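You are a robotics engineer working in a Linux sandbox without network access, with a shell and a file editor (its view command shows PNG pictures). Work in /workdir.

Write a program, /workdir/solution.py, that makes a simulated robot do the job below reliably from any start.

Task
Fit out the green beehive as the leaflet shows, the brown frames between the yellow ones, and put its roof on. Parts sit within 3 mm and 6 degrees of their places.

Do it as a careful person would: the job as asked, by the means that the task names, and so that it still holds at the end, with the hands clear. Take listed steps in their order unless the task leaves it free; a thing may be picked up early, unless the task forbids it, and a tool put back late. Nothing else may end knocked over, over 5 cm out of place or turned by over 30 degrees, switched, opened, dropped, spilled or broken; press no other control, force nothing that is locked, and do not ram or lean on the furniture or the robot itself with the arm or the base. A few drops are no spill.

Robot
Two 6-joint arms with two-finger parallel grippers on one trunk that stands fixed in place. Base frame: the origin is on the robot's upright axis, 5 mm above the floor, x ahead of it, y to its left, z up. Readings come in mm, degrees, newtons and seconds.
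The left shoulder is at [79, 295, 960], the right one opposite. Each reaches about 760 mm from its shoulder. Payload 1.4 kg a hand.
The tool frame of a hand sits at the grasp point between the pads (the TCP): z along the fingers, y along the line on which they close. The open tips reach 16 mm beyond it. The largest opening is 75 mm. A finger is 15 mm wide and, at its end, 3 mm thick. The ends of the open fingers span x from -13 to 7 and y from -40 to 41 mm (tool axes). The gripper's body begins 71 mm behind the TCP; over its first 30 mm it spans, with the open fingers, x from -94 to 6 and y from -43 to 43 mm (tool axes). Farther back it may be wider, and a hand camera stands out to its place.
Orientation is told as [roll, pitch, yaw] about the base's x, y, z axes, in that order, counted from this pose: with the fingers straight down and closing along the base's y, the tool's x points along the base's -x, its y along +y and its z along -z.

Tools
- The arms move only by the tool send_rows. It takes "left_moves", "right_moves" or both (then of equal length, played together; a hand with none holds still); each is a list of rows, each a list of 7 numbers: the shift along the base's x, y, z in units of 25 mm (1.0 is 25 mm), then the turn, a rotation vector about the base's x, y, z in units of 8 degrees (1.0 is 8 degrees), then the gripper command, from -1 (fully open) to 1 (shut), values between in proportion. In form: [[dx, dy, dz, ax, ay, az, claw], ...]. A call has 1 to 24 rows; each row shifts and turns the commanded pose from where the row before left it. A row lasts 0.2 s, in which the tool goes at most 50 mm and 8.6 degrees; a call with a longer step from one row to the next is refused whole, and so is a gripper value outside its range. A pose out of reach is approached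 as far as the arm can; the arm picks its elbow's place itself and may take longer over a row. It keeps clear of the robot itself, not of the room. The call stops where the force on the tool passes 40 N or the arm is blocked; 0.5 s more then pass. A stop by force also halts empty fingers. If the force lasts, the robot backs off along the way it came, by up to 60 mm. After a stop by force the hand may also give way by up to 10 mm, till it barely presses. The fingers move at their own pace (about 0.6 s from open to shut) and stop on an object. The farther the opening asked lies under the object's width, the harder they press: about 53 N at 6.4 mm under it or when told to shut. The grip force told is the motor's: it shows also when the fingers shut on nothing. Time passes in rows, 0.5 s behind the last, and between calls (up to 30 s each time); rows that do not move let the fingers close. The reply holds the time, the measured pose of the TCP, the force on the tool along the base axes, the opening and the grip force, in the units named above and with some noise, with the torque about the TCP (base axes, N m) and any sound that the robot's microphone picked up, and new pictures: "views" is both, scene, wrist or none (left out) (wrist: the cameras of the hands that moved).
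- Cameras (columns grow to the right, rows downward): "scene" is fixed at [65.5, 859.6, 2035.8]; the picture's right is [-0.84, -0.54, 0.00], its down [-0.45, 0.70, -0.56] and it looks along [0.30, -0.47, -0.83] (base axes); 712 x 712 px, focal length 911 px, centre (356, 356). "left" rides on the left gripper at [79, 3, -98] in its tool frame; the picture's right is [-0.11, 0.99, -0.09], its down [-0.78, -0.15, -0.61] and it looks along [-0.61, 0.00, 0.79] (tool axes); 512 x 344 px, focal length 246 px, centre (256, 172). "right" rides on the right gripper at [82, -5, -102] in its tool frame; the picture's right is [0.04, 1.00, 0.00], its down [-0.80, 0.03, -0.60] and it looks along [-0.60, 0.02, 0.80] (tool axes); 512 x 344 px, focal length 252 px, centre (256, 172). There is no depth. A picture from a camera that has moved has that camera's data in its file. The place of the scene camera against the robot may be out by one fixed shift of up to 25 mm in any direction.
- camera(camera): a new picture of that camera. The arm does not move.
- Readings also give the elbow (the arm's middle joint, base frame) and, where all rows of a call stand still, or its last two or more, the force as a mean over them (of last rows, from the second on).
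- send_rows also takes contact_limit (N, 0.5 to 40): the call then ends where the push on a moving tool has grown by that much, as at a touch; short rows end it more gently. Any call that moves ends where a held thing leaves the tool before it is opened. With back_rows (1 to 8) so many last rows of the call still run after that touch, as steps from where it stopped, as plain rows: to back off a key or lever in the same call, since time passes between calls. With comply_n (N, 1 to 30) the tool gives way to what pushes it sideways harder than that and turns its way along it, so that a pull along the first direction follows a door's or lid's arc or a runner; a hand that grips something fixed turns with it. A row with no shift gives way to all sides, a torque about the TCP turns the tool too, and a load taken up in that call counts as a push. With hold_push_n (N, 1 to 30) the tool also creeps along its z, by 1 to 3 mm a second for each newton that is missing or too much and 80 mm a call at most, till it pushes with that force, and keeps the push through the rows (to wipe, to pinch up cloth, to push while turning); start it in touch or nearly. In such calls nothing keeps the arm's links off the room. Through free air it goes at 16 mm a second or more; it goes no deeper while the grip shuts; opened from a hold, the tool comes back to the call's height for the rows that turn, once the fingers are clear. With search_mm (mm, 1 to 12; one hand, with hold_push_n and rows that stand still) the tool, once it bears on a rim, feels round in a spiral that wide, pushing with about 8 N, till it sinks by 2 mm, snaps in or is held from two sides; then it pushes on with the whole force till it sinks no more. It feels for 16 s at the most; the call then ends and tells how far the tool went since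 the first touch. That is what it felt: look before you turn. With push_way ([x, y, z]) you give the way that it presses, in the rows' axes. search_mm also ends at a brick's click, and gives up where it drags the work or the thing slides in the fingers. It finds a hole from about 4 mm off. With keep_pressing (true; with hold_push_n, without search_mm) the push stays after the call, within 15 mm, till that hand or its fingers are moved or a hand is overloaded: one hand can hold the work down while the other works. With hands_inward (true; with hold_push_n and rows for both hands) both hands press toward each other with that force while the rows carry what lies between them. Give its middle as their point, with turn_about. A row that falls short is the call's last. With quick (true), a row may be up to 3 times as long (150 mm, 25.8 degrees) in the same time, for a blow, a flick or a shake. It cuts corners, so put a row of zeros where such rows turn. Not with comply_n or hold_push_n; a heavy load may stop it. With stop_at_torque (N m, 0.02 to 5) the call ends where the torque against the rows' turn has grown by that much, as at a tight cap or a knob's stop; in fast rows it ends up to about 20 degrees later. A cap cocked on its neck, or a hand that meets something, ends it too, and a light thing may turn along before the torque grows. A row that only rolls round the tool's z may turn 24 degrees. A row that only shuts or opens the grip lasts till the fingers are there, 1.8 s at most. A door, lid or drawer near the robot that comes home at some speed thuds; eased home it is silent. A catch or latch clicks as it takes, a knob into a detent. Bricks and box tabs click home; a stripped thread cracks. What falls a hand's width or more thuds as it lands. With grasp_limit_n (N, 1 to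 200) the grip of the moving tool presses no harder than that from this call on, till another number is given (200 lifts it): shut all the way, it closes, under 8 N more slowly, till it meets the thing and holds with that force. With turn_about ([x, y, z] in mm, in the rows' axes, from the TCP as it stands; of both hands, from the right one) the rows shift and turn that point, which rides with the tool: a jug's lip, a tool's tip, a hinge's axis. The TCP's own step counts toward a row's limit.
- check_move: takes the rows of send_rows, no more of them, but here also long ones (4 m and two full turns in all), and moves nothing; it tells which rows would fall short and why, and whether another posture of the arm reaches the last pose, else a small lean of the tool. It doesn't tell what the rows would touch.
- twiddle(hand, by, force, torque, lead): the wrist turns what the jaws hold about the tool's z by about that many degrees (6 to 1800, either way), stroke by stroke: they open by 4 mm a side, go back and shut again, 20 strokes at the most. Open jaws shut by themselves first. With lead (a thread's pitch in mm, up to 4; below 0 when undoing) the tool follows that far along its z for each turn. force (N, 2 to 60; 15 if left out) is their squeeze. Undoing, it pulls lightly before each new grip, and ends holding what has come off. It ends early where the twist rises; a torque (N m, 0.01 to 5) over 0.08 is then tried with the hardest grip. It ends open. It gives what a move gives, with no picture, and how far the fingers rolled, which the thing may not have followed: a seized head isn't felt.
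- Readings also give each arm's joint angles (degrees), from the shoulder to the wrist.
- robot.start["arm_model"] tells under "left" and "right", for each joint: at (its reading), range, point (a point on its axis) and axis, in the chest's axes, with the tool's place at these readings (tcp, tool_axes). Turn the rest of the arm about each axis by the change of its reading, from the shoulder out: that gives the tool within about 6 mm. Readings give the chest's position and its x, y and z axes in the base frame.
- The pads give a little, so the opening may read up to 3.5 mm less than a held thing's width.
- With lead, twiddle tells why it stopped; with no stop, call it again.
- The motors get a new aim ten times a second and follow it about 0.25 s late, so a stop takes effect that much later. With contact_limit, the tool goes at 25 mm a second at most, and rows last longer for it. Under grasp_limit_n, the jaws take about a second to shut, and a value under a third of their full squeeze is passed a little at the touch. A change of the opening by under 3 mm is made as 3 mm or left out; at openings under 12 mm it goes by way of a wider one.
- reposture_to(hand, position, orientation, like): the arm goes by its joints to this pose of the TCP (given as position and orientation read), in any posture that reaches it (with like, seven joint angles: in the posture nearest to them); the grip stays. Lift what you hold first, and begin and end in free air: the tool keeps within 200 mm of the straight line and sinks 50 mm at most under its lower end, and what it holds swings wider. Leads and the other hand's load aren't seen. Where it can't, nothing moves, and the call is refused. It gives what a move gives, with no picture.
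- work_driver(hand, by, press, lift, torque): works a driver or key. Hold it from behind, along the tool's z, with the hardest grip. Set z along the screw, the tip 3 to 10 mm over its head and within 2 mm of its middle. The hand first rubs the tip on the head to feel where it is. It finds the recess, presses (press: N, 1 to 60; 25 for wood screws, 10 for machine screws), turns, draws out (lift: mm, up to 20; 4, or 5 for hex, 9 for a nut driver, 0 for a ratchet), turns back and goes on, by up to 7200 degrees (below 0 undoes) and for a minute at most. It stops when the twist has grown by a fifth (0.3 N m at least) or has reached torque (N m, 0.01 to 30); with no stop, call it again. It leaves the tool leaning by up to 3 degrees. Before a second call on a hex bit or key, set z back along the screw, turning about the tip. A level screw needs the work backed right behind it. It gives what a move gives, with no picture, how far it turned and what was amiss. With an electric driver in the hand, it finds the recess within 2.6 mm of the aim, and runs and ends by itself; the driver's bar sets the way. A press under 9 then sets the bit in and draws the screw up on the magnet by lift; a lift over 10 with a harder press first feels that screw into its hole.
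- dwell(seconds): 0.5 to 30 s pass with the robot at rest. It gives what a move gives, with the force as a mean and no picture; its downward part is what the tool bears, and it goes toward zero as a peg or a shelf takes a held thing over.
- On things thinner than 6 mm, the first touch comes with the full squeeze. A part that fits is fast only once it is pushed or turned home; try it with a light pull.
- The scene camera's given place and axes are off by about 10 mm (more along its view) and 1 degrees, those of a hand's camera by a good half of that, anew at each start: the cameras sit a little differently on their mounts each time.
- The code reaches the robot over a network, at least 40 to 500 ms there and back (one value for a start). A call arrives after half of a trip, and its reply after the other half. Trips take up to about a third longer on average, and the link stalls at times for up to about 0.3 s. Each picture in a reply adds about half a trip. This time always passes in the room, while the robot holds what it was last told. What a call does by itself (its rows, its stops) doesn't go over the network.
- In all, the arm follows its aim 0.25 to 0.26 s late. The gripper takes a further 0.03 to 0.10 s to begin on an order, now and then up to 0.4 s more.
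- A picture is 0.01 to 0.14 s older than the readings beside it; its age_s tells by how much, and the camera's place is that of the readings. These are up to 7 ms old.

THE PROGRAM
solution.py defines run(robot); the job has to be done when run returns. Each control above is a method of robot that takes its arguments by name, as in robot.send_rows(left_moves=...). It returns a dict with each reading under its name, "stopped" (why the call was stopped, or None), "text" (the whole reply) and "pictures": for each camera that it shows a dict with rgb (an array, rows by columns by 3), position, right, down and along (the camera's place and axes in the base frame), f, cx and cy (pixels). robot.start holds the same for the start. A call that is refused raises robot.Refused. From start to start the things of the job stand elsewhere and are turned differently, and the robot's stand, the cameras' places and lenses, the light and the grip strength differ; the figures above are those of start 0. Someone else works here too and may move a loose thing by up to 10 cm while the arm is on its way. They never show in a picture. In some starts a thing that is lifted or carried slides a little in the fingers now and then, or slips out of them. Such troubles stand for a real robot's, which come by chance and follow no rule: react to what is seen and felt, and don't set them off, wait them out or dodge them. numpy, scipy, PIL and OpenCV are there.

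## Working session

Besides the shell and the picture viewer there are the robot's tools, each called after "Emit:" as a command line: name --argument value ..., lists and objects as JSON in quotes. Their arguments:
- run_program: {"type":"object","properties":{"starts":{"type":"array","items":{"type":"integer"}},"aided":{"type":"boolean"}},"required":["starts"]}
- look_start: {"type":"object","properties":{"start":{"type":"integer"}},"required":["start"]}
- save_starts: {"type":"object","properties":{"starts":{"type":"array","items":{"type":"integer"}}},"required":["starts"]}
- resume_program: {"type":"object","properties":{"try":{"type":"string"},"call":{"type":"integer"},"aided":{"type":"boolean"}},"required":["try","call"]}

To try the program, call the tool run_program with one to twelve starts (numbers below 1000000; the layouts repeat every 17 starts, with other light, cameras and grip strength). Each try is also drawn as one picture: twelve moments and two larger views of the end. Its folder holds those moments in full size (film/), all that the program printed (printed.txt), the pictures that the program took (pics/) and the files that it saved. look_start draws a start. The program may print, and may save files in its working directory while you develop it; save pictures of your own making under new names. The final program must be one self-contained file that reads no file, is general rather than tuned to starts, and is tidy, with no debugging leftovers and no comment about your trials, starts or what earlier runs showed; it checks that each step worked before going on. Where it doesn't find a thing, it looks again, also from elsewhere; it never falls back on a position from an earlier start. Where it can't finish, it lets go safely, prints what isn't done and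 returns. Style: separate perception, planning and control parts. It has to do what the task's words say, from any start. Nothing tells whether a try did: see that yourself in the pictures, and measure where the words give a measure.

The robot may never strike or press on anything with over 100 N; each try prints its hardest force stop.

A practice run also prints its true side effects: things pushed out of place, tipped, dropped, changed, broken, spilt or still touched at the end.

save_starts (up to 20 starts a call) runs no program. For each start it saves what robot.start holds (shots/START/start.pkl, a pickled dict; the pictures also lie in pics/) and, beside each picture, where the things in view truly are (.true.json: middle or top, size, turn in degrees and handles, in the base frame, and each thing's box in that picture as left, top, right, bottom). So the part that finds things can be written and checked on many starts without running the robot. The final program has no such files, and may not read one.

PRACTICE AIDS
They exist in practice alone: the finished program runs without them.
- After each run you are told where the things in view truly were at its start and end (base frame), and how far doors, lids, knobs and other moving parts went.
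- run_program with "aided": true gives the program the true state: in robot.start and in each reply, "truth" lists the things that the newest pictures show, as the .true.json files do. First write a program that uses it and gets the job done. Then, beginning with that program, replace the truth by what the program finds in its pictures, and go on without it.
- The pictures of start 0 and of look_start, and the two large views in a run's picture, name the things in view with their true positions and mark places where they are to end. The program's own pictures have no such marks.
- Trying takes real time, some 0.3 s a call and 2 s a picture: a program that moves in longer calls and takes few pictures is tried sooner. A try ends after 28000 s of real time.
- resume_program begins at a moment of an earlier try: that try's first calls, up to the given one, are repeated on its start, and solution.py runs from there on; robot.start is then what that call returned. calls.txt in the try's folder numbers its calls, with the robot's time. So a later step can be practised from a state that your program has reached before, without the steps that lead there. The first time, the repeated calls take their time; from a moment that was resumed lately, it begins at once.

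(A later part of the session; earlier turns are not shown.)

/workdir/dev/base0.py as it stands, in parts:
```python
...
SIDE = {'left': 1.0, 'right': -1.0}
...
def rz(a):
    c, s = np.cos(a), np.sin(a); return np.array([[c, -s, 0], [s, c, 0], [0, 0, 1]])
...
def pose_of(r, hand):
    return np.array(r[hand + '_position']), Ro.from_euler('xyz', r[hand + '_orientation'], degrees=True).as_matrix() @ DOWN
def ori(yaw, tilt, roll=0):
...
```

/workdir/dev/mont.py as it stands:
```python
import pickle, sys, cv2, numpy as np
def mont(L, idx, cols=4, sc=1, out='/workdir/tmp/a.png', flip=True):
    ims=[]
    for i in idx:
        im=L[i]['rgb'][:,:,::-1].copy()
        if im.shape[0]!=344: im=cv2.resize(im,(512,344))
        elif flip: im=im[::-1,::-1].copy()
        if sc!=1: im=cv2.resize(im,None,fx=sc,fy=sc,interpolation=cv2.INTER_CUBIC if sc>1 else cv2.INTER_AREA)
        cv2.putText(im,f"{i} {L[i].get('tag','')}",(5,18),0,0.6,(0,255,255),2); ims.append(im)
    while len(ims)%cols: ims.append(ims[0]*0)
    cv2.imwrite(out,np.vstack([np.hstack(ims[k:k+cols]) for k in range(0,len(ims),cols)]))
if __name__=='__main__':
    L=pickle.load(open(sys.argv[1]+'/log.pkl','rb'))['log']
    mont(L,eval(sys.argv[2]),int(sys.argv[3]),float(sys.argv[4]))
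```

View /workdir/tmp/a.png

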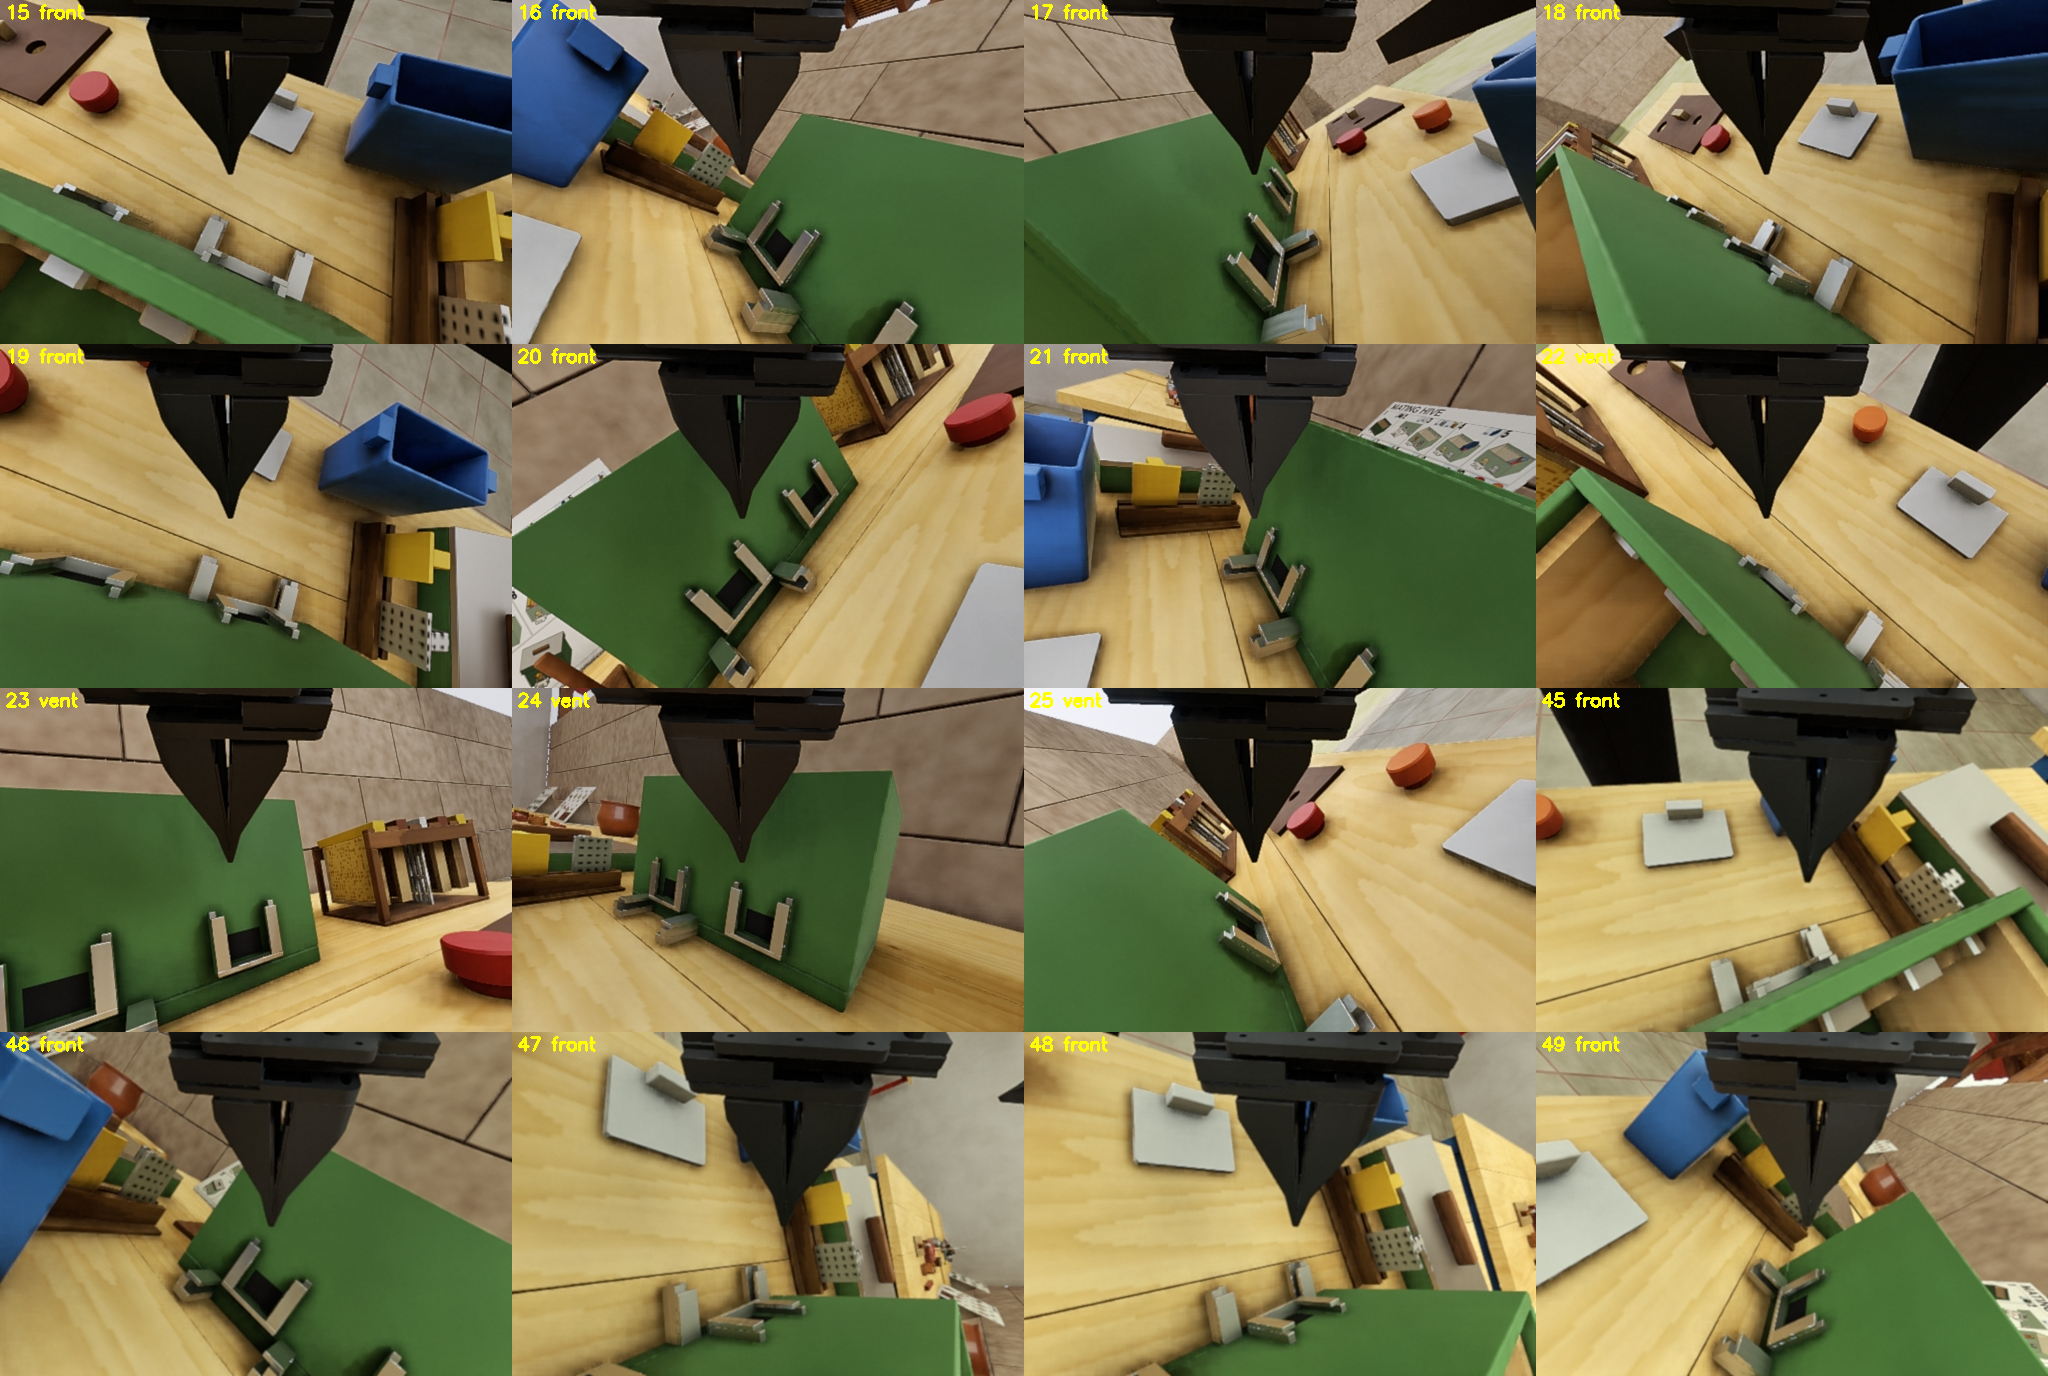

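```bash
cd /workdir && cat >> dev/mont.py <<'EOF'
def crops(items, cols, size=440, out='/workdir/tmp/a.png'):
    ims=[]
    for rgb,x,y,r,lab in items:
        im=rgb[::-1,::-1,::-1] if rgb.shape[0]==344 else rgb[:,:,::-1]
        M=np.array([[size/2/r,0,size/2-x*size/2/r],[0,size/2/r,size/2-y*size/2/r]])
        c=cv2.warpAffine(np.ascontiguousarray(im),M,(size,size),flags=cv2.INTER_CUBIC)
        cv2.putText(c,str(lab),(5,18),0,0.6,(0,255,255),2); ims.append(c)
    while len(ims)%cols: ims.append(ims[0]*0)
    cv2.imwrite(out,np.vstack([np.hstack(ims[k:k+cols]) for k in range(0,len(ims),cols)]))
EOF
python3 - <<'EOF'
import pickle,sys
sys.path.insert(0,'dev')
from mont import *
L=pickle.load(open(f'runs/005_start7/log.pkl','rb'))['log']
it=[(17,250,260,55),(17,270,315,40),(20,225,300,45),(20,270,225,45),(24,145,225,55),(24,245,235,50),(19,255,260,55),(25,225,240,45),(16,255,310,40),(15,255,255,70),(18,270,265,60),(21,235,260,60)]
crops([(L[i]['rgb'],x,y,r,i) for i,x,y,r in it],4,400)
mont(L,range(80,88),4,1,'tmp/b.png')
EOF
```

```text
(no output)
```

View /workdir/tmp/a.png

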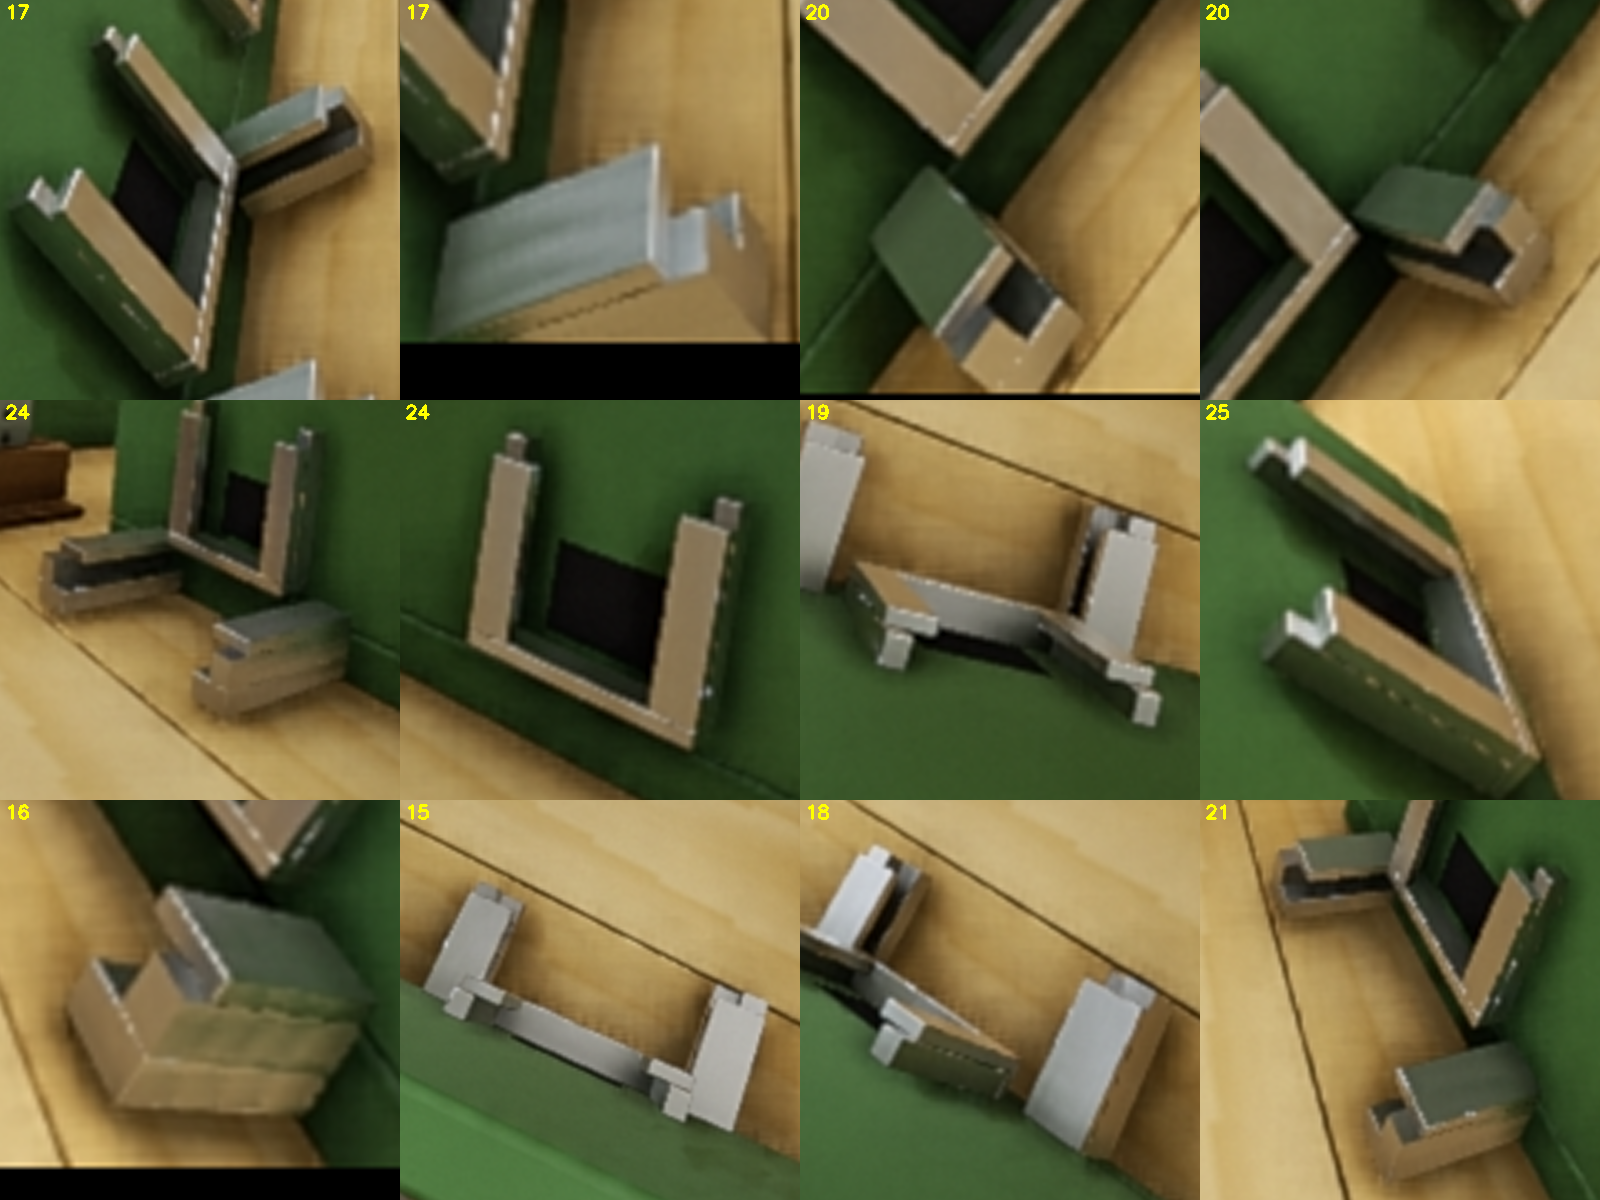

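View /workdir/tmp/b.png

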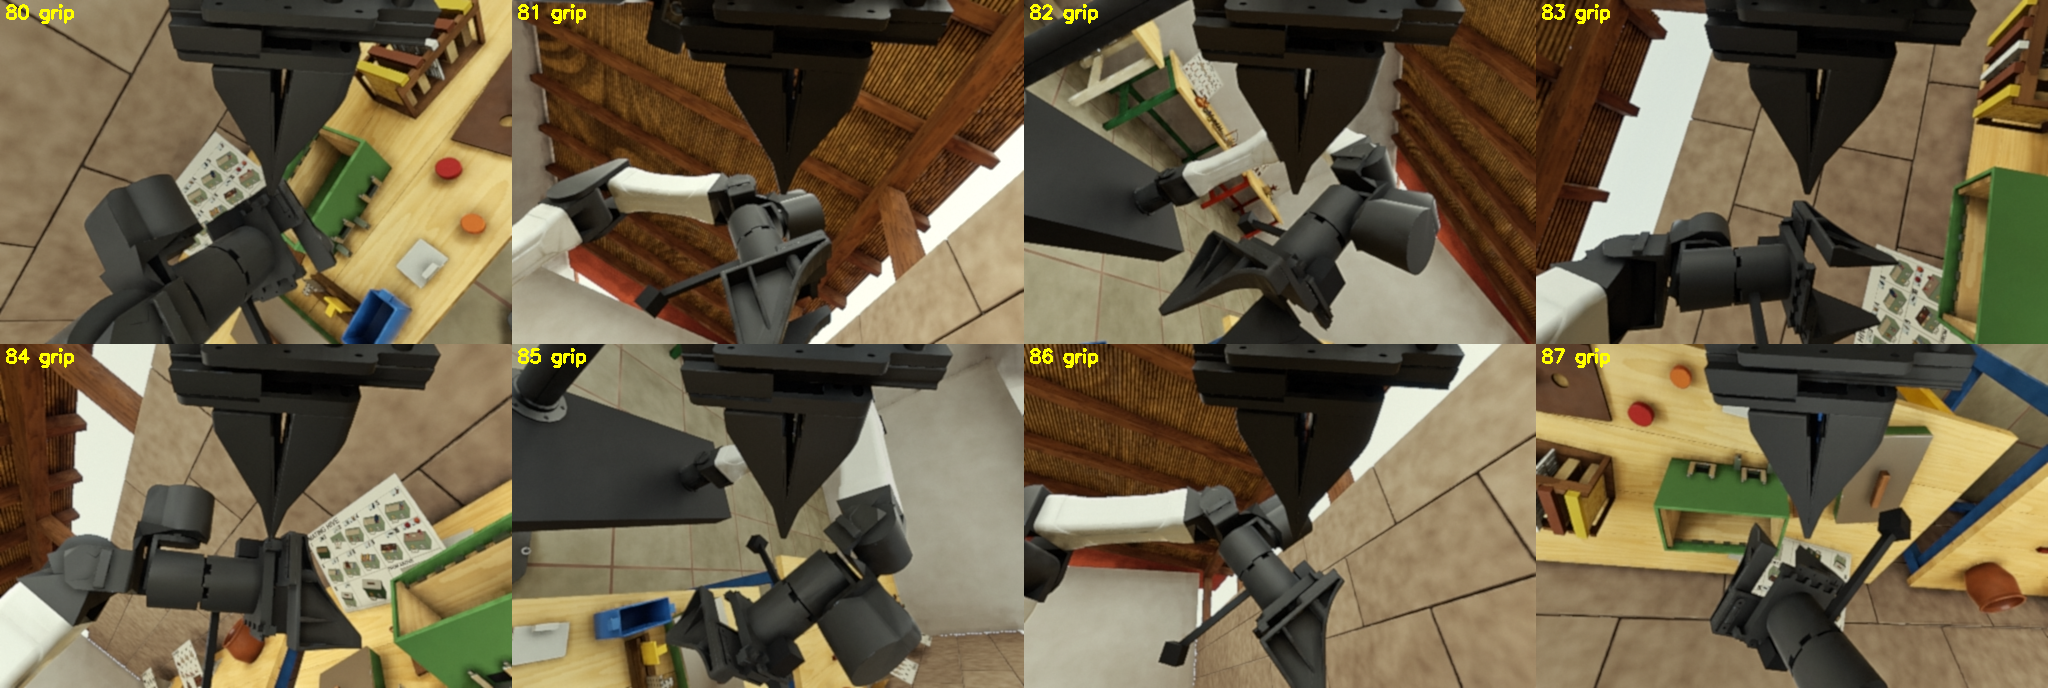

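```bash
cd /workdir
cat > dev/vis0.py <<'EOF'
import cv2, itertools
from base0 import *
COL = ['none','table','green','liner','metal','black','blue','cork','yellow','brood','white','board','pale','red','orange','lid','handle','wood','vent','comb','robot']
CI = {c:i for i,c in enumerate(COL)}
def box(x0,x1,y0,y1,z0,z1,c): return (0,[min(x0,x1),min(y0,y1),z0],[max(x0,x1),max(y0,y1),z1],CI[c])
def cbox(w,d,z0,z1,c,x=0,y=0): return box(x-w/2,x+w/2,y-d/2,y+d/2,z0,z1,c)
def cyl(d,z0,z1,c,x=0,y=0): return (1,[x-d/2,y-d/2,z0],[x+d/2,y+d/2,z1],CI[c])
def hole(d,z0,z1,c,x=0,y=0): return (2,[x-d/2,y-d/2,z0],[x+d/2,y+d/2,z1],CI[c])
class Shape:
    def __init__(s, prims, step=3.0):
        s.set(prims)
        F,T,I=[],[],[]
        for i,k in enumerate(s.kind):
            size=s.hi[i]-s.lo[i]
            if k==0:
                for a in range(3):
                    n=max(1,int(size[a]/step*(1 if size[a]<60 else 0.7)))
                    for c in itertools.product((0,1),repeat=2):
                        f=np.zeros((n,3)); f[:,a]=(np.arange(n)+.8)/(n+.6); f[:,[(a+1)%3,(a+2)%3]]=c
                        F.append(f); T.append(np.tile(np.eye(3)[a],(n,1))); I+=[i]*n
            else:
                n=max(12,int(size[0]*np.pi/step*1.3)); a=np.arange(n)*2*np.pi/n
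                for z in (0,1):
                    F.append(np.c_[.5+.5*np.cos(a),.5+.5*np.sin(a),np.full(n,z)]); T.append(np.c_[-np.sin(a),np.cos(a),0*a]); I+=[i]*n
        s.F,s.T,s.I=np.vstack(F),np.vstack(T),np.array(I)
    def set(s,prims):
        s.kind=np.array([p[0] for p in prims]); s.lo=np.array([p[1] for p in prims],float); s.hi=np.array([p[2] for p in prims],float); s.col=np.array([p[3] for p in prims])
        s.mid=(s.lo.min(0)+s.hi.max(0))/2; s.rad=np.linalg.norm(s.hi.max(0)-s.mid)
    def pts(s,F,I): return s.lo[I]+F*(s.hi[I]-s.lo[I])
    def samples(s,eye):
        F,T,I=[s.F],[s.T],[s.I]
        for i in np.flatnonzero(s.kind==1):
            size=s.hi[i]-s.lo[i]; d=eye[:2]-(s.lo[i,:2]+size[:2]/2)
            b=np.arctan2(d[1],d[0]); w=np.arccos(min(1,size[0]/2/np.hypot(*d))); n=max(2,int(size[2]/2))
            for a in (b-w,b+w):
                F.append(np.c_[np.full(n,.5+.5*np.cos(a)),np.full(n,.5+.5*np.sin(a)),(np.arange(n)+.8)/(n+.6)]); T.append(np.tile([0,0,1.],(n,1))); I.append(np.full(n,i))
        return np.vstack(F),np.vstack(T),np.concatenate(I)
    def cast(s,o,D):
        D=np.where(np.abs(D)<1e-9,1e-9,D); inv=1/D
        near=[];far=[]
        for a in range(3):
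            t0=np.outer(inv[:,a],s.lo[:,a]+.02-o[a]); t1=np.outer(inv[:,a],s.hi[:,a]-.02-o[a])
            near.append(np.minimum(t0,t1)); far.append(np.maximum(t0,t1))
        for i in np.flatnonzero(s.kind):
            c=o[:2]-(s.lo[i,:2]+s.hi[i,:2])/2; r=(s.hi[i,0]-s.lo[i,0])/2+(-.05 if s.kind[i]==1 else .05)
            A=(D[:,:2]**2).sum(1); B=D[:,:2]@c; disc=B*B-A*(c@c-r*r); root=np.where(disc>0,np.sqrt(np.abs(disc)),-1e3)
            near[0][:,i]=near[1][:,i]=(-B-root)/A; far[0][:,i]=far[1][:,i]=(-B+root)/A
        tn=np.maximum(np.maximum(near[0],near[1]),near[2]); tf=np.minimum(np.minimum(far[0],far[1]),far[2])
        for i in np.flatnonzero(s.kind==2):
            ins=(tn[:,0]>=near[0][:,i])&(tn[:,0]<=far[0][:,i])
            tn[ins,0]=near[0][ins,0]=far[0][ins,i]; tn[:,i]=np.inf
        tn[(tn>tf)|(tn<0)]=np.inf
        k=tn.argmin(1); r=np.arange(len(D))
        return tn[r,k],k,np.argmax([n[r,k] for n in near],0)
class Body:
    def __init__(s,name,shape,p,R,scale): s.name,s.shape,s.p,s.R,s.s=name,shape,np.array(p,float),R,scale
def cast(o,D,bodies,table):
    t=np.where(D[:,2]<0,(table-o[2])/np.minimum(D[:,2],-1e-9),np.inf); col=np.where(np.isfinite(t),1,0); face=np.zeros(len(D),int); who=np.full(len(D),-1)
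    for j,b in enumerate(bodies):
        c=b.p+b.R@b.shape.mid*b.s-o; along=D@c; r=b.shape.rad*b.s
        m=np.flatnonzero((c@c-along**2<r*r)&(along>-r)&(along-r<t))
        if not len(m): continue
        tt,k,ax=b.shape.cast((o-b.p)@b.R/b.s,D[m]@b.R); tt=tt*b.s; h=tt<t[m]; m=m[h]
        t[m]=tt[h]; col[m]=b.shape.col[k[h]]; face[m]=ax[h]; who[m]=j
    return t,who,col,face
def soft(v,lo,hi,w): return np.clip(np.minimum(v-lo,hi-v)/w+1,0,1)
HSV={'green':(75,150,.3,1,.04,1),'blue':(195,240,.4,1,.04,1),'yellow':(38,62,.6,1,.3,1),'red':(-20,12,.5,1,.2,1),'orange':(14,34,.55,1,.3,1),
     'brood':(0,28,.45,.9,.1,.8),'board':(-10,30,.2,.75,.08,.7),'cork':(15,35,.5,.9,.15,.85),'handle':(15,35,.5,.9,.15,.85),'wood':(12,38,.5,1,.08,.75),'white':(-60,300,0,.25,.4,1),'black':(-60,300,0,1,0,.18),
     'liner':(20,55,.25,.8,.1,1),'lid':(-60,300,0,.35,.25,1),'robot':(-60,300,0,.45,0,.45)}
class Pic:
    def __init__(s,e):
        s.e=e; s.rgb=e['rgb']; s.p=np.array(e['position'],float); s.R=Ro.from_matrix(np.array([e['right'],e['down'],e['along']]).T).as_matrix()
        s.p0,s.R0=s.p.copy(),s.R.copy(); s.f=e['f']; s.c=np.array([e['cx'],e['cy']])-.5; s.size=np.array(s.rgb.shape[1::-1]); s.mask=None
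    def project(s,X):
        Y=(X-s.p)@s.R; z=np.maximum(Y[:,2:],1e-3); return Y[:,:2]/z*s.f+s.c,Y[:,2]
    def rays(s,uv):
        D=np.c_[(uv-s.c)/s.f,np.ones(len(uv))]@s.R.T; return D/np.linalg.norm(D,axis=1)[:,None]
def like(rgb,col):
    hsv=cv2.cvtColor(rgb,cv2.COLOR_RGB2HSV); h=(hsv[...,0]+60)%360-60; out=np.full(rgb.shape[:2],-1.0)
    for c in np.unique(col):
        if COL[c] in HSV:
            m=col==c; a=HSV[COL[c]]; out[m]=soft(h[m],a[0],a[1],10)*soft(hsv[m,:,1],a[2],a[3],.15)*soft(hsv[m,:,2],a[4],a[5],.1)
    return out
def edges(pic,bodies,table,which,thin=2.2):
    out=[]
    for j in which:
        b=bodies[j]; F,T,I=b.shape.samples((pic.p-b.p)@b.R/b.s); X=b.shape.pts(F,I)*b.s@b.R.T+b.p
        uv,z=pic.project(X); m=(z>30)&(uv>4).all(1)&(uv<pic.size-5).all(1)
        if pic.mask is not None: m[m]=~pic.mask[uv[m,1].astype(int),uv[m,0].astype(int)]
        out.append((F[m],T[m]@b.R.T,I[m],X[m],np.full(m.sum(),j)))
    F,T,I,X,J=[np.concatenate(a) for a in zip(*out)]
    if not len(X): return None
    D=X-pic.p; d=np.linalg.norm(D,axis=1); m=cast(pic.p,D/d[:,None],bodies,table-2)[0]>d-.6
    F,T,I,X,J,d=[a[m] for a in (F,T,I,X,J,d)]
    if not len(X): return None
    uv,_=pic.project(X); t=pic.project(X+T)[0]-uv; ln=np.linalg.norm(t,axis=1)+1e-9; t/=ln[:,None]; n=np.c_[-t[:,1],t[:,0]]
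    dep,who,col,face=[a.reshape(4,-1) for a in cast(pic.p,pic.rays(np.vstack([uv+n*k for k in (-thin,-.4,.4,thin)])),bodies,table)]
    lab=col*3+face
    real=(lab[1]!=lab[2])|(np.abs(np.minimum(dep[1],1e4)-np.minimum(dep[2],1e4))>25); clean=(lab[0]==lab[1])&(lab[2]==lab[3]); pure=(col[0]==col[1])&(col[2]==col[3])&(col[1]!=col[2])
    w=np.minimum(1,ln*3/3)*np.where(clean,1,np.where(pure,.2,0))
    m=real&(w>0.02)
    if m.sum()<5: return None
    return dict(F=F[m],I=I[m],J=J[m],X=X[m],uv=uv[m],n=n[m],w=w[m],ca=col[0][m],cb=col[3][m])
def search(pic,E,rng,K=4):
    if not hasattr(pic,'sm'): pic.sm=cv2.GaussianBlur(pic.rgb.astype(np.float32)/255,(0,0),.6)
    st=.5 if rng<8 else 1.; g=int(round(1/st)); pad=int(round(2.5/st)); k=np.arange(-int(rng/st)-pad,int(rng/st)+pad+1)*st
    n=E['n']; t=np.c_[n[:,1],-n[:,0]]; prof=0
    for a in (-1.2,0,1.2):
        P=(E['uv'][:,None]+n[:,None]*k[None,:,None]+t[:,None]*a).astype(np.float32)
        prof=prof+cv2.remap(pic.sm,P,None,cv2.INTER_CUBIC,borderMode=cv2.BORDER_REPLICATE)/3
    prof=np.clip(prof,0,1)
    G=np.zeros(prof.shape[:2]); G[:,1:-1]=np.linalg.norm(prof[:,2:]-prof[:,:-2],axis=2)/(2*st)
    la,lb=like(prof,E['ca']),like(prof,E['cb']); same=(E['ca']==E['cb'])[:,None]
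    A=np.where(la<0,np.where(lb<0,.6,1-.75*lb),la); B=np.where(lb<0,np.where(la<0,.6,1-.75*la),lb)
    c=slice(pad,-pad); Gc=G[:,c]; Gm,Gp=G[:,pad-1:-pad-1],G[:,pad+1:len(k)-pad+1]
    rel=Gc/(.25+prof[:,c].max(2))
    S=rel**2/(rel**2+.05**2)*(.08+A[:,:-2*pad])*(.08+B[:,2*pad:])*(Gc>=Gm)*(Gc>Gp)*np.where(same,.6,1)
    top=np.argsort(-S,1)[:,:K]; tk=lambda a:np.take_along_axis(a,top,1)
    den=tk(Gm)+tk(Gp)-2*tk(Gc)
    E['off']=k[c][top]+st*np.clip(.5*(tk(Gm)-tk(Gp))/np.minimum(den,-1e-9),-.5,.5); E['S']=tk(S)
    return E
def assign(E,shift,sig):
    r=E['off']-shift[:,None]; p=E['S']*np.exp(-.5*(r/sig)**2); tot=p.sum(1)
    return (p*r).sum(1)/(tot+1e-12),tot/(tot+.15)*E['w']
def jac(pic,X,n):
    Y=(X-pic.p)@pic.R; return (np.c_[n,-(n*Y[:,:2]).sum(1)/Y[:,2]]*pic.f/Y[:,2:])@pic.R.T
def fit_cam(pic,bodies,table,which,ranges=(20,8,3),sp=10,sr=.04):
    for rng in ranges:
        E=edges(pic,bodies,table,which,2.2)
        if E is None: return None
        search(pic,E,rng)
        for sig in np.geomspace(rng*.6,max(.7,rng*.1),10):
            r,w=assign(E,((pic.project(E['X'])[0]-E['uv'])*E['n']).sum(1),sig)
            g=jac(pic,E['X'],E['n']); J=-np.c_[g,np.cross(E['X']-pic.p,g)]; W=w/sig**2*.2
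            Pr=np.diag([1/sp**2]*3+[1/sr**2]*3); x=np.r_[pic.p-pic.p0,Ro.from_matrix(pic.R@pic.R0.T).as_rotvec()]
            H=J.T@(J*W[:,None]); d=np.linalg.solve(H+Pr,J.T@(W*r)-Pr@x)
            pic.p=pic.p+d[:3]; pic.R=Ro.from_rotvec(d[3:]).as_matrix()@pic.R
    pic.H=H; pic.q=w.sum()/E['w'].sum(); pic.n=w.sum(); pic.rms=np.sqrt((w*r*r).sum()/w.sum()); E['r'],E['wt']=r,w
    return E
def draw(pic,E,sc=2):
    im=cv2.resize(pic.rgb,None,fx=sc,fy=sc,interpolation=cv2.INTER_CUBIC)
    if E is not None:
        for uv,w,w0 in zip(pic.project(E['X'])[0],E.get('wt',E['w']),E['w']): cv2.circle(im,tuple(np.round((uv+.5)*sc-.5).astype(int)),1 if sc>1 else 0,(0,255,255) if w>.4*w0 else (255,0,255),-1)
    return im
EOF
cat > dev/models0.py <<'EOF'
from vis0 import *
PM=(-1,1)
def hive(d):
    L,W,H,w=d['L']/2,d['W']/2,d['H'],d['wall']
    P=[box(-L,L,-W,W,0,d['floor'],'green')]
    for s in PM:
        P+=[box(-L,L,s*W,s*(W-w),0,H,'green'),box(s*L,s*(L-w),-W,W,0,H,'green')]
        P+=[box(-L+w,L-w,s*(W-w),s*d['liny'],d['floor'],d['ledge'],'liner'),box(s*(L-w),s*d['linx'],-W+w,W-w,d['floor'],d['endz'],'liner')]
    if 'gx0' in d:
        for gx in (d['gx0'],d['gx1']):
            P+=[box(gx-d['go'],gx+d['go'],-W,-W-d['gd2'],d['gz0'],d['gz1'],'metal'),box(gx-d['ew'],gx+d['ew'],-W,-W-.2,d['ez0'],d['ez1'],'black')]
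            for s in PM:
                P+=[box(gx+s*d['gi'],gx+s*d['go'],-W,-W-d['gd1'],d['gz1'],d['gz3'],'metal'),box(gx+s*d['gl'],gx+s*d['go'],-W-d['gd1'],-W-d['gd2'],d['gz1'],d['gz2'],'metal')]
        for s in PM:
            gx=d['gx0']
            P+=[box(gx+s*d['bl'],gx+s*d['bo'],-W,-W-d['bd'],d['bz0'],d['bz1'],'metal'),box(gx+s*d['bi'],gx+s*d['bo'],-W,-W-d['bd'],d['bz1'],d['bz2'],'metal'),box(gx+s*d['bl2'],gx+s*d['bo'],-W,-W-d['bd2'],d['bz2'],d['bz3'],'metal')]
        for k in range(9):
            if f'sa{k}' in d:
                P+=[box(d[f'sa{k}'],d[f'sb{k}'],s*(W-w),s*d['spy'],d['ledge'],d['spz'],'metal') for s in PM]
    return P
def roof(d): return [cbox(d['L'],d['W'],0,d['h1'],'green'),cbox(d['L2'],d['W2'],d['h1'],d['h2'],'lid'),cbox(d['hl'],d['hw'],d['h2'],d['H'],'handle')]
def crown(d):
    P=[cbox(d['L'],d['W'],0,d['t'],'board'),cbox(d['kl'],d['kw'],d['t'],d['H'],'pale',d['kx'],d['ky'])]
    if 'd0' in d: P+=[hole(d['d0'],0,d['t'],'board',d['x0'],d['y0']),hole(d['d1'],0,d['t'],'board',d['x1'],d['y1'])]
    return P
def feeder(d):
    w,l,H,t=d['w']/2,d['l']/2,d['H'],d['t']
    P=[box(-w,w,-l,l,0,3,'blue')]
    for s in PM: P+=[box(s*w,s*(w-t),-l,l,0,H,'blue'),box(-w,w,s*l,s*(l-t),0,H,'blue'),box(-d['lw']/2,d['lw']/2,s*l,s*d['L']/2,d['lz0'],d['lz1'],'blue')]
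    return P
def floatm(d): return [cbox(d['w'],d['l'],0,d['t'],'cork'),cyl(d['d'],d['t'],d['H'],'handle')]
def landing(d): return [cbox(d['w'],d['l'],0,d['t'],'white'),box(-d['kw']/2,d['kw']/2,d['ky0'],d['ky1'],d['t'],d['H'],'white')]
def plug(c): return lambda d: [cyl(d['ds'],0,d['hs'],c),cyl(d['d'],d['hs'],d['H'],c)]
def slide(c): return lambda d: [cbox(d['w'],d['t'],0,d['H'],c),box(-d['kw']/2,d['kw']/2,-d['t']/2,-d['kl'],d['kz0'],d['kz1'],c)]
def frame(c):
    def f(d):
        P=[cbox(d['w'],d['L'],d['H']-d['t'],d['H'],c)]
        return P+[cbox(d['bw'],d['bl'],0,d['H']-d['t'],'comb')]
    return f
MODELS={'hive box':(hive,'hive'),'hive roof':(roof,'roof'),'crown board':(crown,'crown'),'syrup feeder':(feeder,'feeder'),'cork float':(floatm,'float'),'landing board':(landing,'landing'),
 'cell plug':(plug('orange'),'plug'),'feed bung':(plug('red'),'bung'),'entrance slide':(slide('yellow'),'slide'),'vent slide':(slide('vent'),'slide'),
 'honey frame':(frame('yellow'),'frame'),'brood frame':(frame('brood'),'frame'),'queen excluder':(frame('white'),'excl')}
DIM=dict(hive=dict(L=246,W=140,H=143.5,wall=6,floor=8,liny=53,linx=108,ledge=122,endz=134),roof=dict(L=262.5,W=157.6,L2=262.5,W2=157.6,h1=36,h2=38,hl=90,hw=18,H=62),
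 crown=dict(L=230,W=124,t=6,kl=40,kw=14,kx=0,ky=0,H=26),feeder=dict(w=48,l=102,H=84,t=2.5,lw=20,L=124,lz0=72,lz1=84),float=dict(w=39,l=92,t=8,d=12,H=76),
 landing=dict(w=70,l=52,t=4,kw=24,ky0=-26,ky1=-18,H=22),plug=dict(ds=21,hs=9,d=31,H=25),bung=dict(ds=30,hs=9,d=40,H=25),slide=dict(w=40,t=4,H=60,kw=12,kl=22,kz0=46,kz1=58),
 frame=dict(w=18,L=124,t=12,H=106,bw=14,bl=100),excl=dict(w=12,L=124,t=12,H=117,bw=4,bl=100))
def make_bodies(truth,DIM,scale=None):
    s=scale or np.mean([t['size'][0]/n for t in truth for k,n in (('hive box',246),('crown board',230)) if t['name']==k])
    B=[]
    for t in truth:
        if t['name'] not in MODELS: continue
        f,k=MODELS[t['name']]; sh=Shape(f(DIM[k])); R=rz(np.radians(t['yaw'])); mid=sh.mid.copy(); ss=s
        if k=='hive': mid[1]=DIM[k]['W']/2-172.6/2
        if k=='holder': ss=t['size'][0]/120
        b=Body(t['name'],sh,np.array(t['centre'])-R@mid*ss,R,ss); b.f,b.k=f,k; B.append(b)
    return B,np.mean([b.p[2] for b in B if b.k in('hive','roof','crown','feeder','float','landing','plug','bung')])
def finger_masks(L):
    M={}
    for h in SIDE:
        for shut in (0,1):
            ims=[e['rgb'].max(2) for e in L if e['cam']==h and (e['read'][h+'_finger_gap']<5 if shut else e['read'][h+'_finger_gap']>70)]
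            if len(ims)>12:
                m=(np.percentile(ims,70,axis=0)<85).astype(np.uint8); m[:120]=0
                m=cv2.morphologyEx(m,cv2.MORPH_OPEN,np.ones((3,3))); m=cv2.morphologyEx(m,cv2.MORPH_CLOSE,np.ones((25,25)))
                M[h,shut]=cv2.dilate(m,np.ones((11,11)))>0
    return M
def load(run,DIM,upto=None):
    D=pickle.load(open(f'/workdir/runs/{run}/log.pkl','rb')); L=D['log'][:upto]; M=finger_masks(L); pics=[]
    truth=list(D['truth'])
    for e in L:
        for t in e['truth'] or []:
            if t['name'] not in [u['name'] for u in truth]: truth.append(t)
    B,table=make_bodies(truth,DIM)
    for i,e in enumerate(L):
        p=Pic(e); p.i=i; p.cam=e['cam']
        if e['tag']=='fingers': continue
        if e['cam']!='scene':
            p.mask=M.get((e['cam'],int(e['read'][e['cam']+'_finger_gap']<5)))
            if p.mask is None: continue
        pics.append(p)
    return pics,B,table
EOF
cat > tmp/t1.py <<'EOF'
import sys; sys.path.insert(0,'/workdir/dev')
from models0 import *
from mont import mont
pics,B,table=load('005_start7',DIM)
out={}
t=time.time()
for p in pics:
    E=fit_cam(p,B,table,range(len(B)))
    if E is None: p.q=0; continue
    out[p.i]=dict(rgb=draw(p,E,1),tag='%.2f'%p.q)
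    if p.i%4==0: print(p.i,p.cam,'%.2f %d %.2f'%(p.q,p.n,p.rms),p.p-p.p0,np.degrees(Ro.from_matrix(p.R@p.R0.T).as_rotvec()))
print(time.time()-t)
mont(out,[5,6,7,11,16,20,24,26,35,36,56,62])
pickle.dump([(p.p,p.R,p.q) for p in pics],open('tmp/c7.pkl','wb'))
EOF
python3 tmp/t1.py
```

```text
4 scene 0.55 788 0.45 [-1.73 -0.19 -3.09] [-0.98  0.12 -0.52]
8 left 0.69 437 0.50 [-9.88  9.63  4.16] [0.68 0.76 0.84]
12 left 0.66 348 0.49 [-6.17 -2.19  1.19] [ 0.61 -0.09 -0.28]
16 left 0.61 214 0.63 [-0.88 -7.82  0.72] [-0.01  0.51  0.56]
20 left 0.67 326 0.55 [-13.99   5.31  -4.45] [0.67 0.11 0.36]
24 left 0.69 327 0.45 [-6.55 -9.06 -2.41] [0.54 0.47 0.7 ]
28 left 0.62 245 0.57 [-4.48 -7.15  1.6 ] [-0.1   0.35  0.17]
32 left 0.76 214 0.42 [-4.27 10.17  7.67] [ 0.26 -0.11  0.81]
36 right 0.61 338 0.56 [-27.28   7.81  -3.54] [ 1.52 -0.53  0.51]
40 right 0.66 847 0.55 [-15.43   6.98  12.81] [ 1.89 -0.43  0.77]
44 right 0.64 855 0.58 [-12.88   9.18  14.69] [ 1.85 -0.57  0.76]
48 right 0.31 167 0.59 [ 2.26  7.13 20.48] [-2.91 -0.29  1.98]
52 right 0.49 201 0.54 [-7.73 11.72 15.64] [-0.95 -1.52  0.6 ]
56 right 0.62 707 0.62 [-8.61  5.23 21.14] [ 1.4  -2.08  1.58]
60 right 0.61 221 0.66 [-13.2  -13.13   2.59] [-0.37 -3.26  1.3 ]
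64 right 0.66 454 0.63 [ -1.41 -20.12   7.91] [-1.09 -3.58  1.06]
68 right 0.71 429 0.46 [-4.26 -6.55 17.81] [ 0.61 -2.83  1.12]
72 right 0.56 430 0.59 [-14.71 -20.56   4.01] [-2.27 -2.72  0.63]
76 right 0.61 211 0.56 [-11.19  20.66   6.72] [ 2.55 -1.2   0.19]
80 right 0.55 464 0.52 [-20.1   -0.84  17.87] [ 1.06 -2.18  0.96]
84 right 0.72 193 0.46 [-24.76  -6.68   1.92] [ 0.13 -3.76  0.64]
4.202887296676636
```

View /workdir/tmp/a.png

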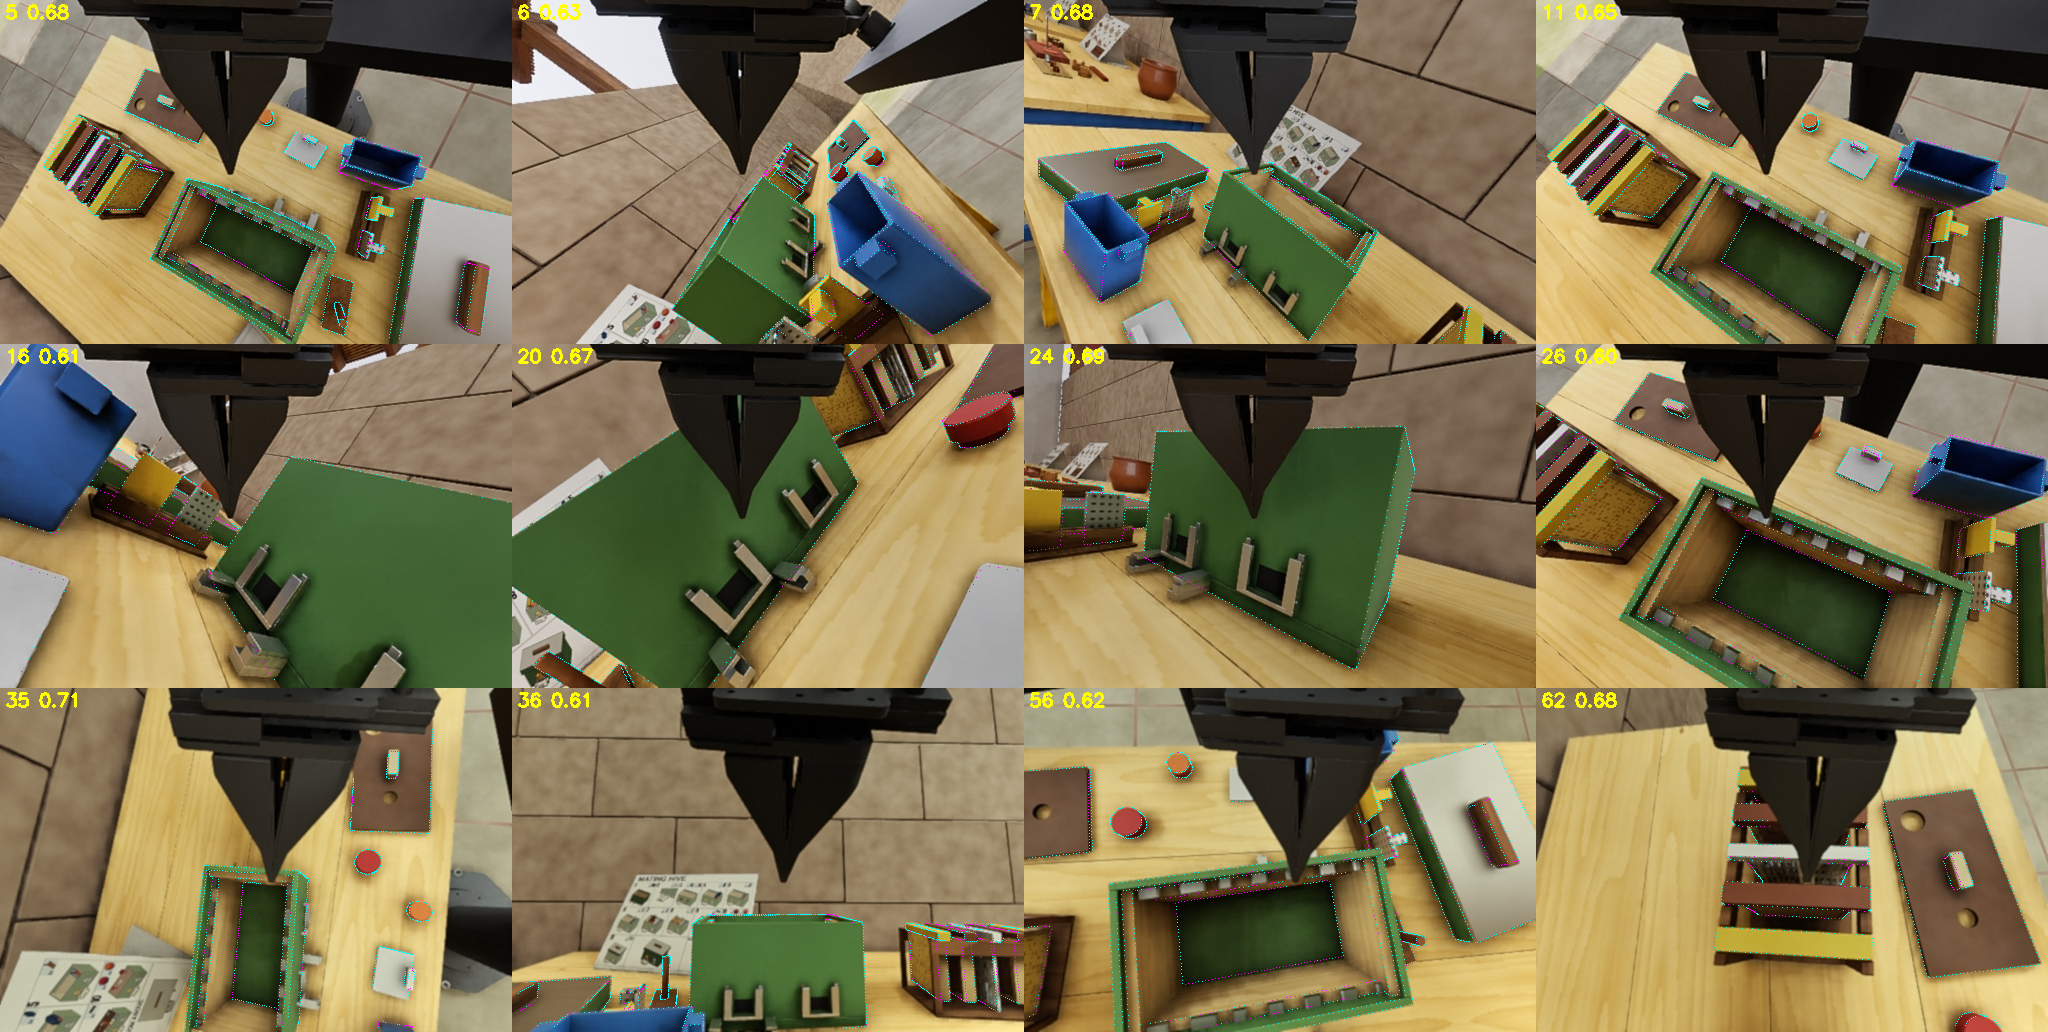

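```bash
cd /workdir && cat >> dev/models0.py <<'EOF'
def rect(pic,b,axis,val,u0,u1,v0,v1,res=3,grid=10):
    ax=[a for a in range(3) if a!=axis]
    U,V=np.meshgrid(np.arange(u0,u1,1/res),np.arange(v1,v0,-1/res)); P=np.zeros(U.shape+(3,)); P[...,ax[0]]=U; P[...,ax[1]]=V; P[...,axis]=val
    uv,_=pic.project(P.reshape(-1,3)*b.s@b.R.T+b.p)
    im=cv2.remap(pic.rgb[:,:,::-1].copy(),uv.reshape(U.shape+(2,)).astype(np.float32),None,cv2.INTER_CUBIC); im=(255*(im/255)**.75).astype(np.uint8); o=im.copy()
    for u in range(int(np.ceil(u0/grid))*grid,int(u1),grid):
        cv2.line(o,(int((u-u0)*res),0),(int((u-u0)*res),len(im)),(255,255,0),1)
    for v in range(int(np.ceil(v0/grid))*grid,int(v1),grid):
        cv2.line(o,(0,int((v1-v)*res)),(im.shape[1],int((v1-v)*res)),(255,255,0),1)
    im=cv2.addWeighted(im,.7,o,.3,0)
    for u in range(int(np.ceil(u0/20))*20,int(u1),20): cv2.putText(im,str(u),(int((u-u0)*res)+1,12),0,.4,(0,255,255),1)
    for v in range(int(np.ceil(v0/20))*20,int(v1),20): cv2.putText(im,str(v),(0,int((v1-v)*res)-1),0,.4,(0,255,255),1)
    return im
def tile(ims,width,out='/workdir/tmp/a.png'):
    x=y=h=0; pos=[]
    for im in ims:
        if x+im.shape[1]>width: x=0; y+=h+4; h=0
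        pos.append((x,y)); x+=im.shape[1]+4; h=max(h,len(im))
    C=np.zeros((y+h,width,3),np.uint8)
    for im,(x,y) in zip(ims,pos): C[y:y+len(im),x:x+im.shape[1]]=im
    cv2.imwrite(out,C)
EOF
cat > tmp/t2.py <<'EOF'
import sys; sys.path.insert(0,'/workdir/dev')
from models0 import *
pics,B,table=load('005_start7',DIM)
for p,c in zip(pics,pickle.load(open('tmp/c7.pkl','rb'))): p.p,p.R,p.q=c
P={p.i:p for p in pics}; N={b.name:b for b in B}; h=N['hive box']
rack=Body('r',None,[501,-398,table],rz(np.radians(-108)),h.s); hold=Body('h',None,[455,163,table],rz(np.radians(-180)),1)
tile([rect(P[36],h,1,-79,-130,130,-5,85),rect(P[24],h,1,-79,-130,130,-5,85),rect(P[56],h,2,128,-130,130,-80,80),rect(P[26],h,2,128,-130,130,-80,80),
 rect(P[62],N['crown board'],2,6,-120,120,-65,65,2),rect(P[62],rack,2,105,-110,110,-75,75,2.4),rect(P[23],rack,1,-64,-110,110,-5,130,2.4),rect(P[11],rack,0,-97,-80,80,-5,130,2.4),
 rect(P[21],hold,1,-7,-70,70,-5,80),rect(P[19],hold,2,6,-70,70,-40,40),rect(P[17],h,1,-102.6,-110,10,-5,40)],1700)
print([t for e in pickle.load(open('runs/005_start7/log.pkl','rb'))['log'] for t in e['truth'] if t['name']=='slide holder'][0],h.s)
EOF
python3 tmp/t2.py
```

```text
{'name': 'slide holder', 'centre': [455.0, 163.0, 756.0], 'size': [130.0, 54.0, 26.0], 'yaw': -180.0, 'tilt': 0, 'foot_top_z': [743.0, 769.0]} 1.0440968540120183
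```

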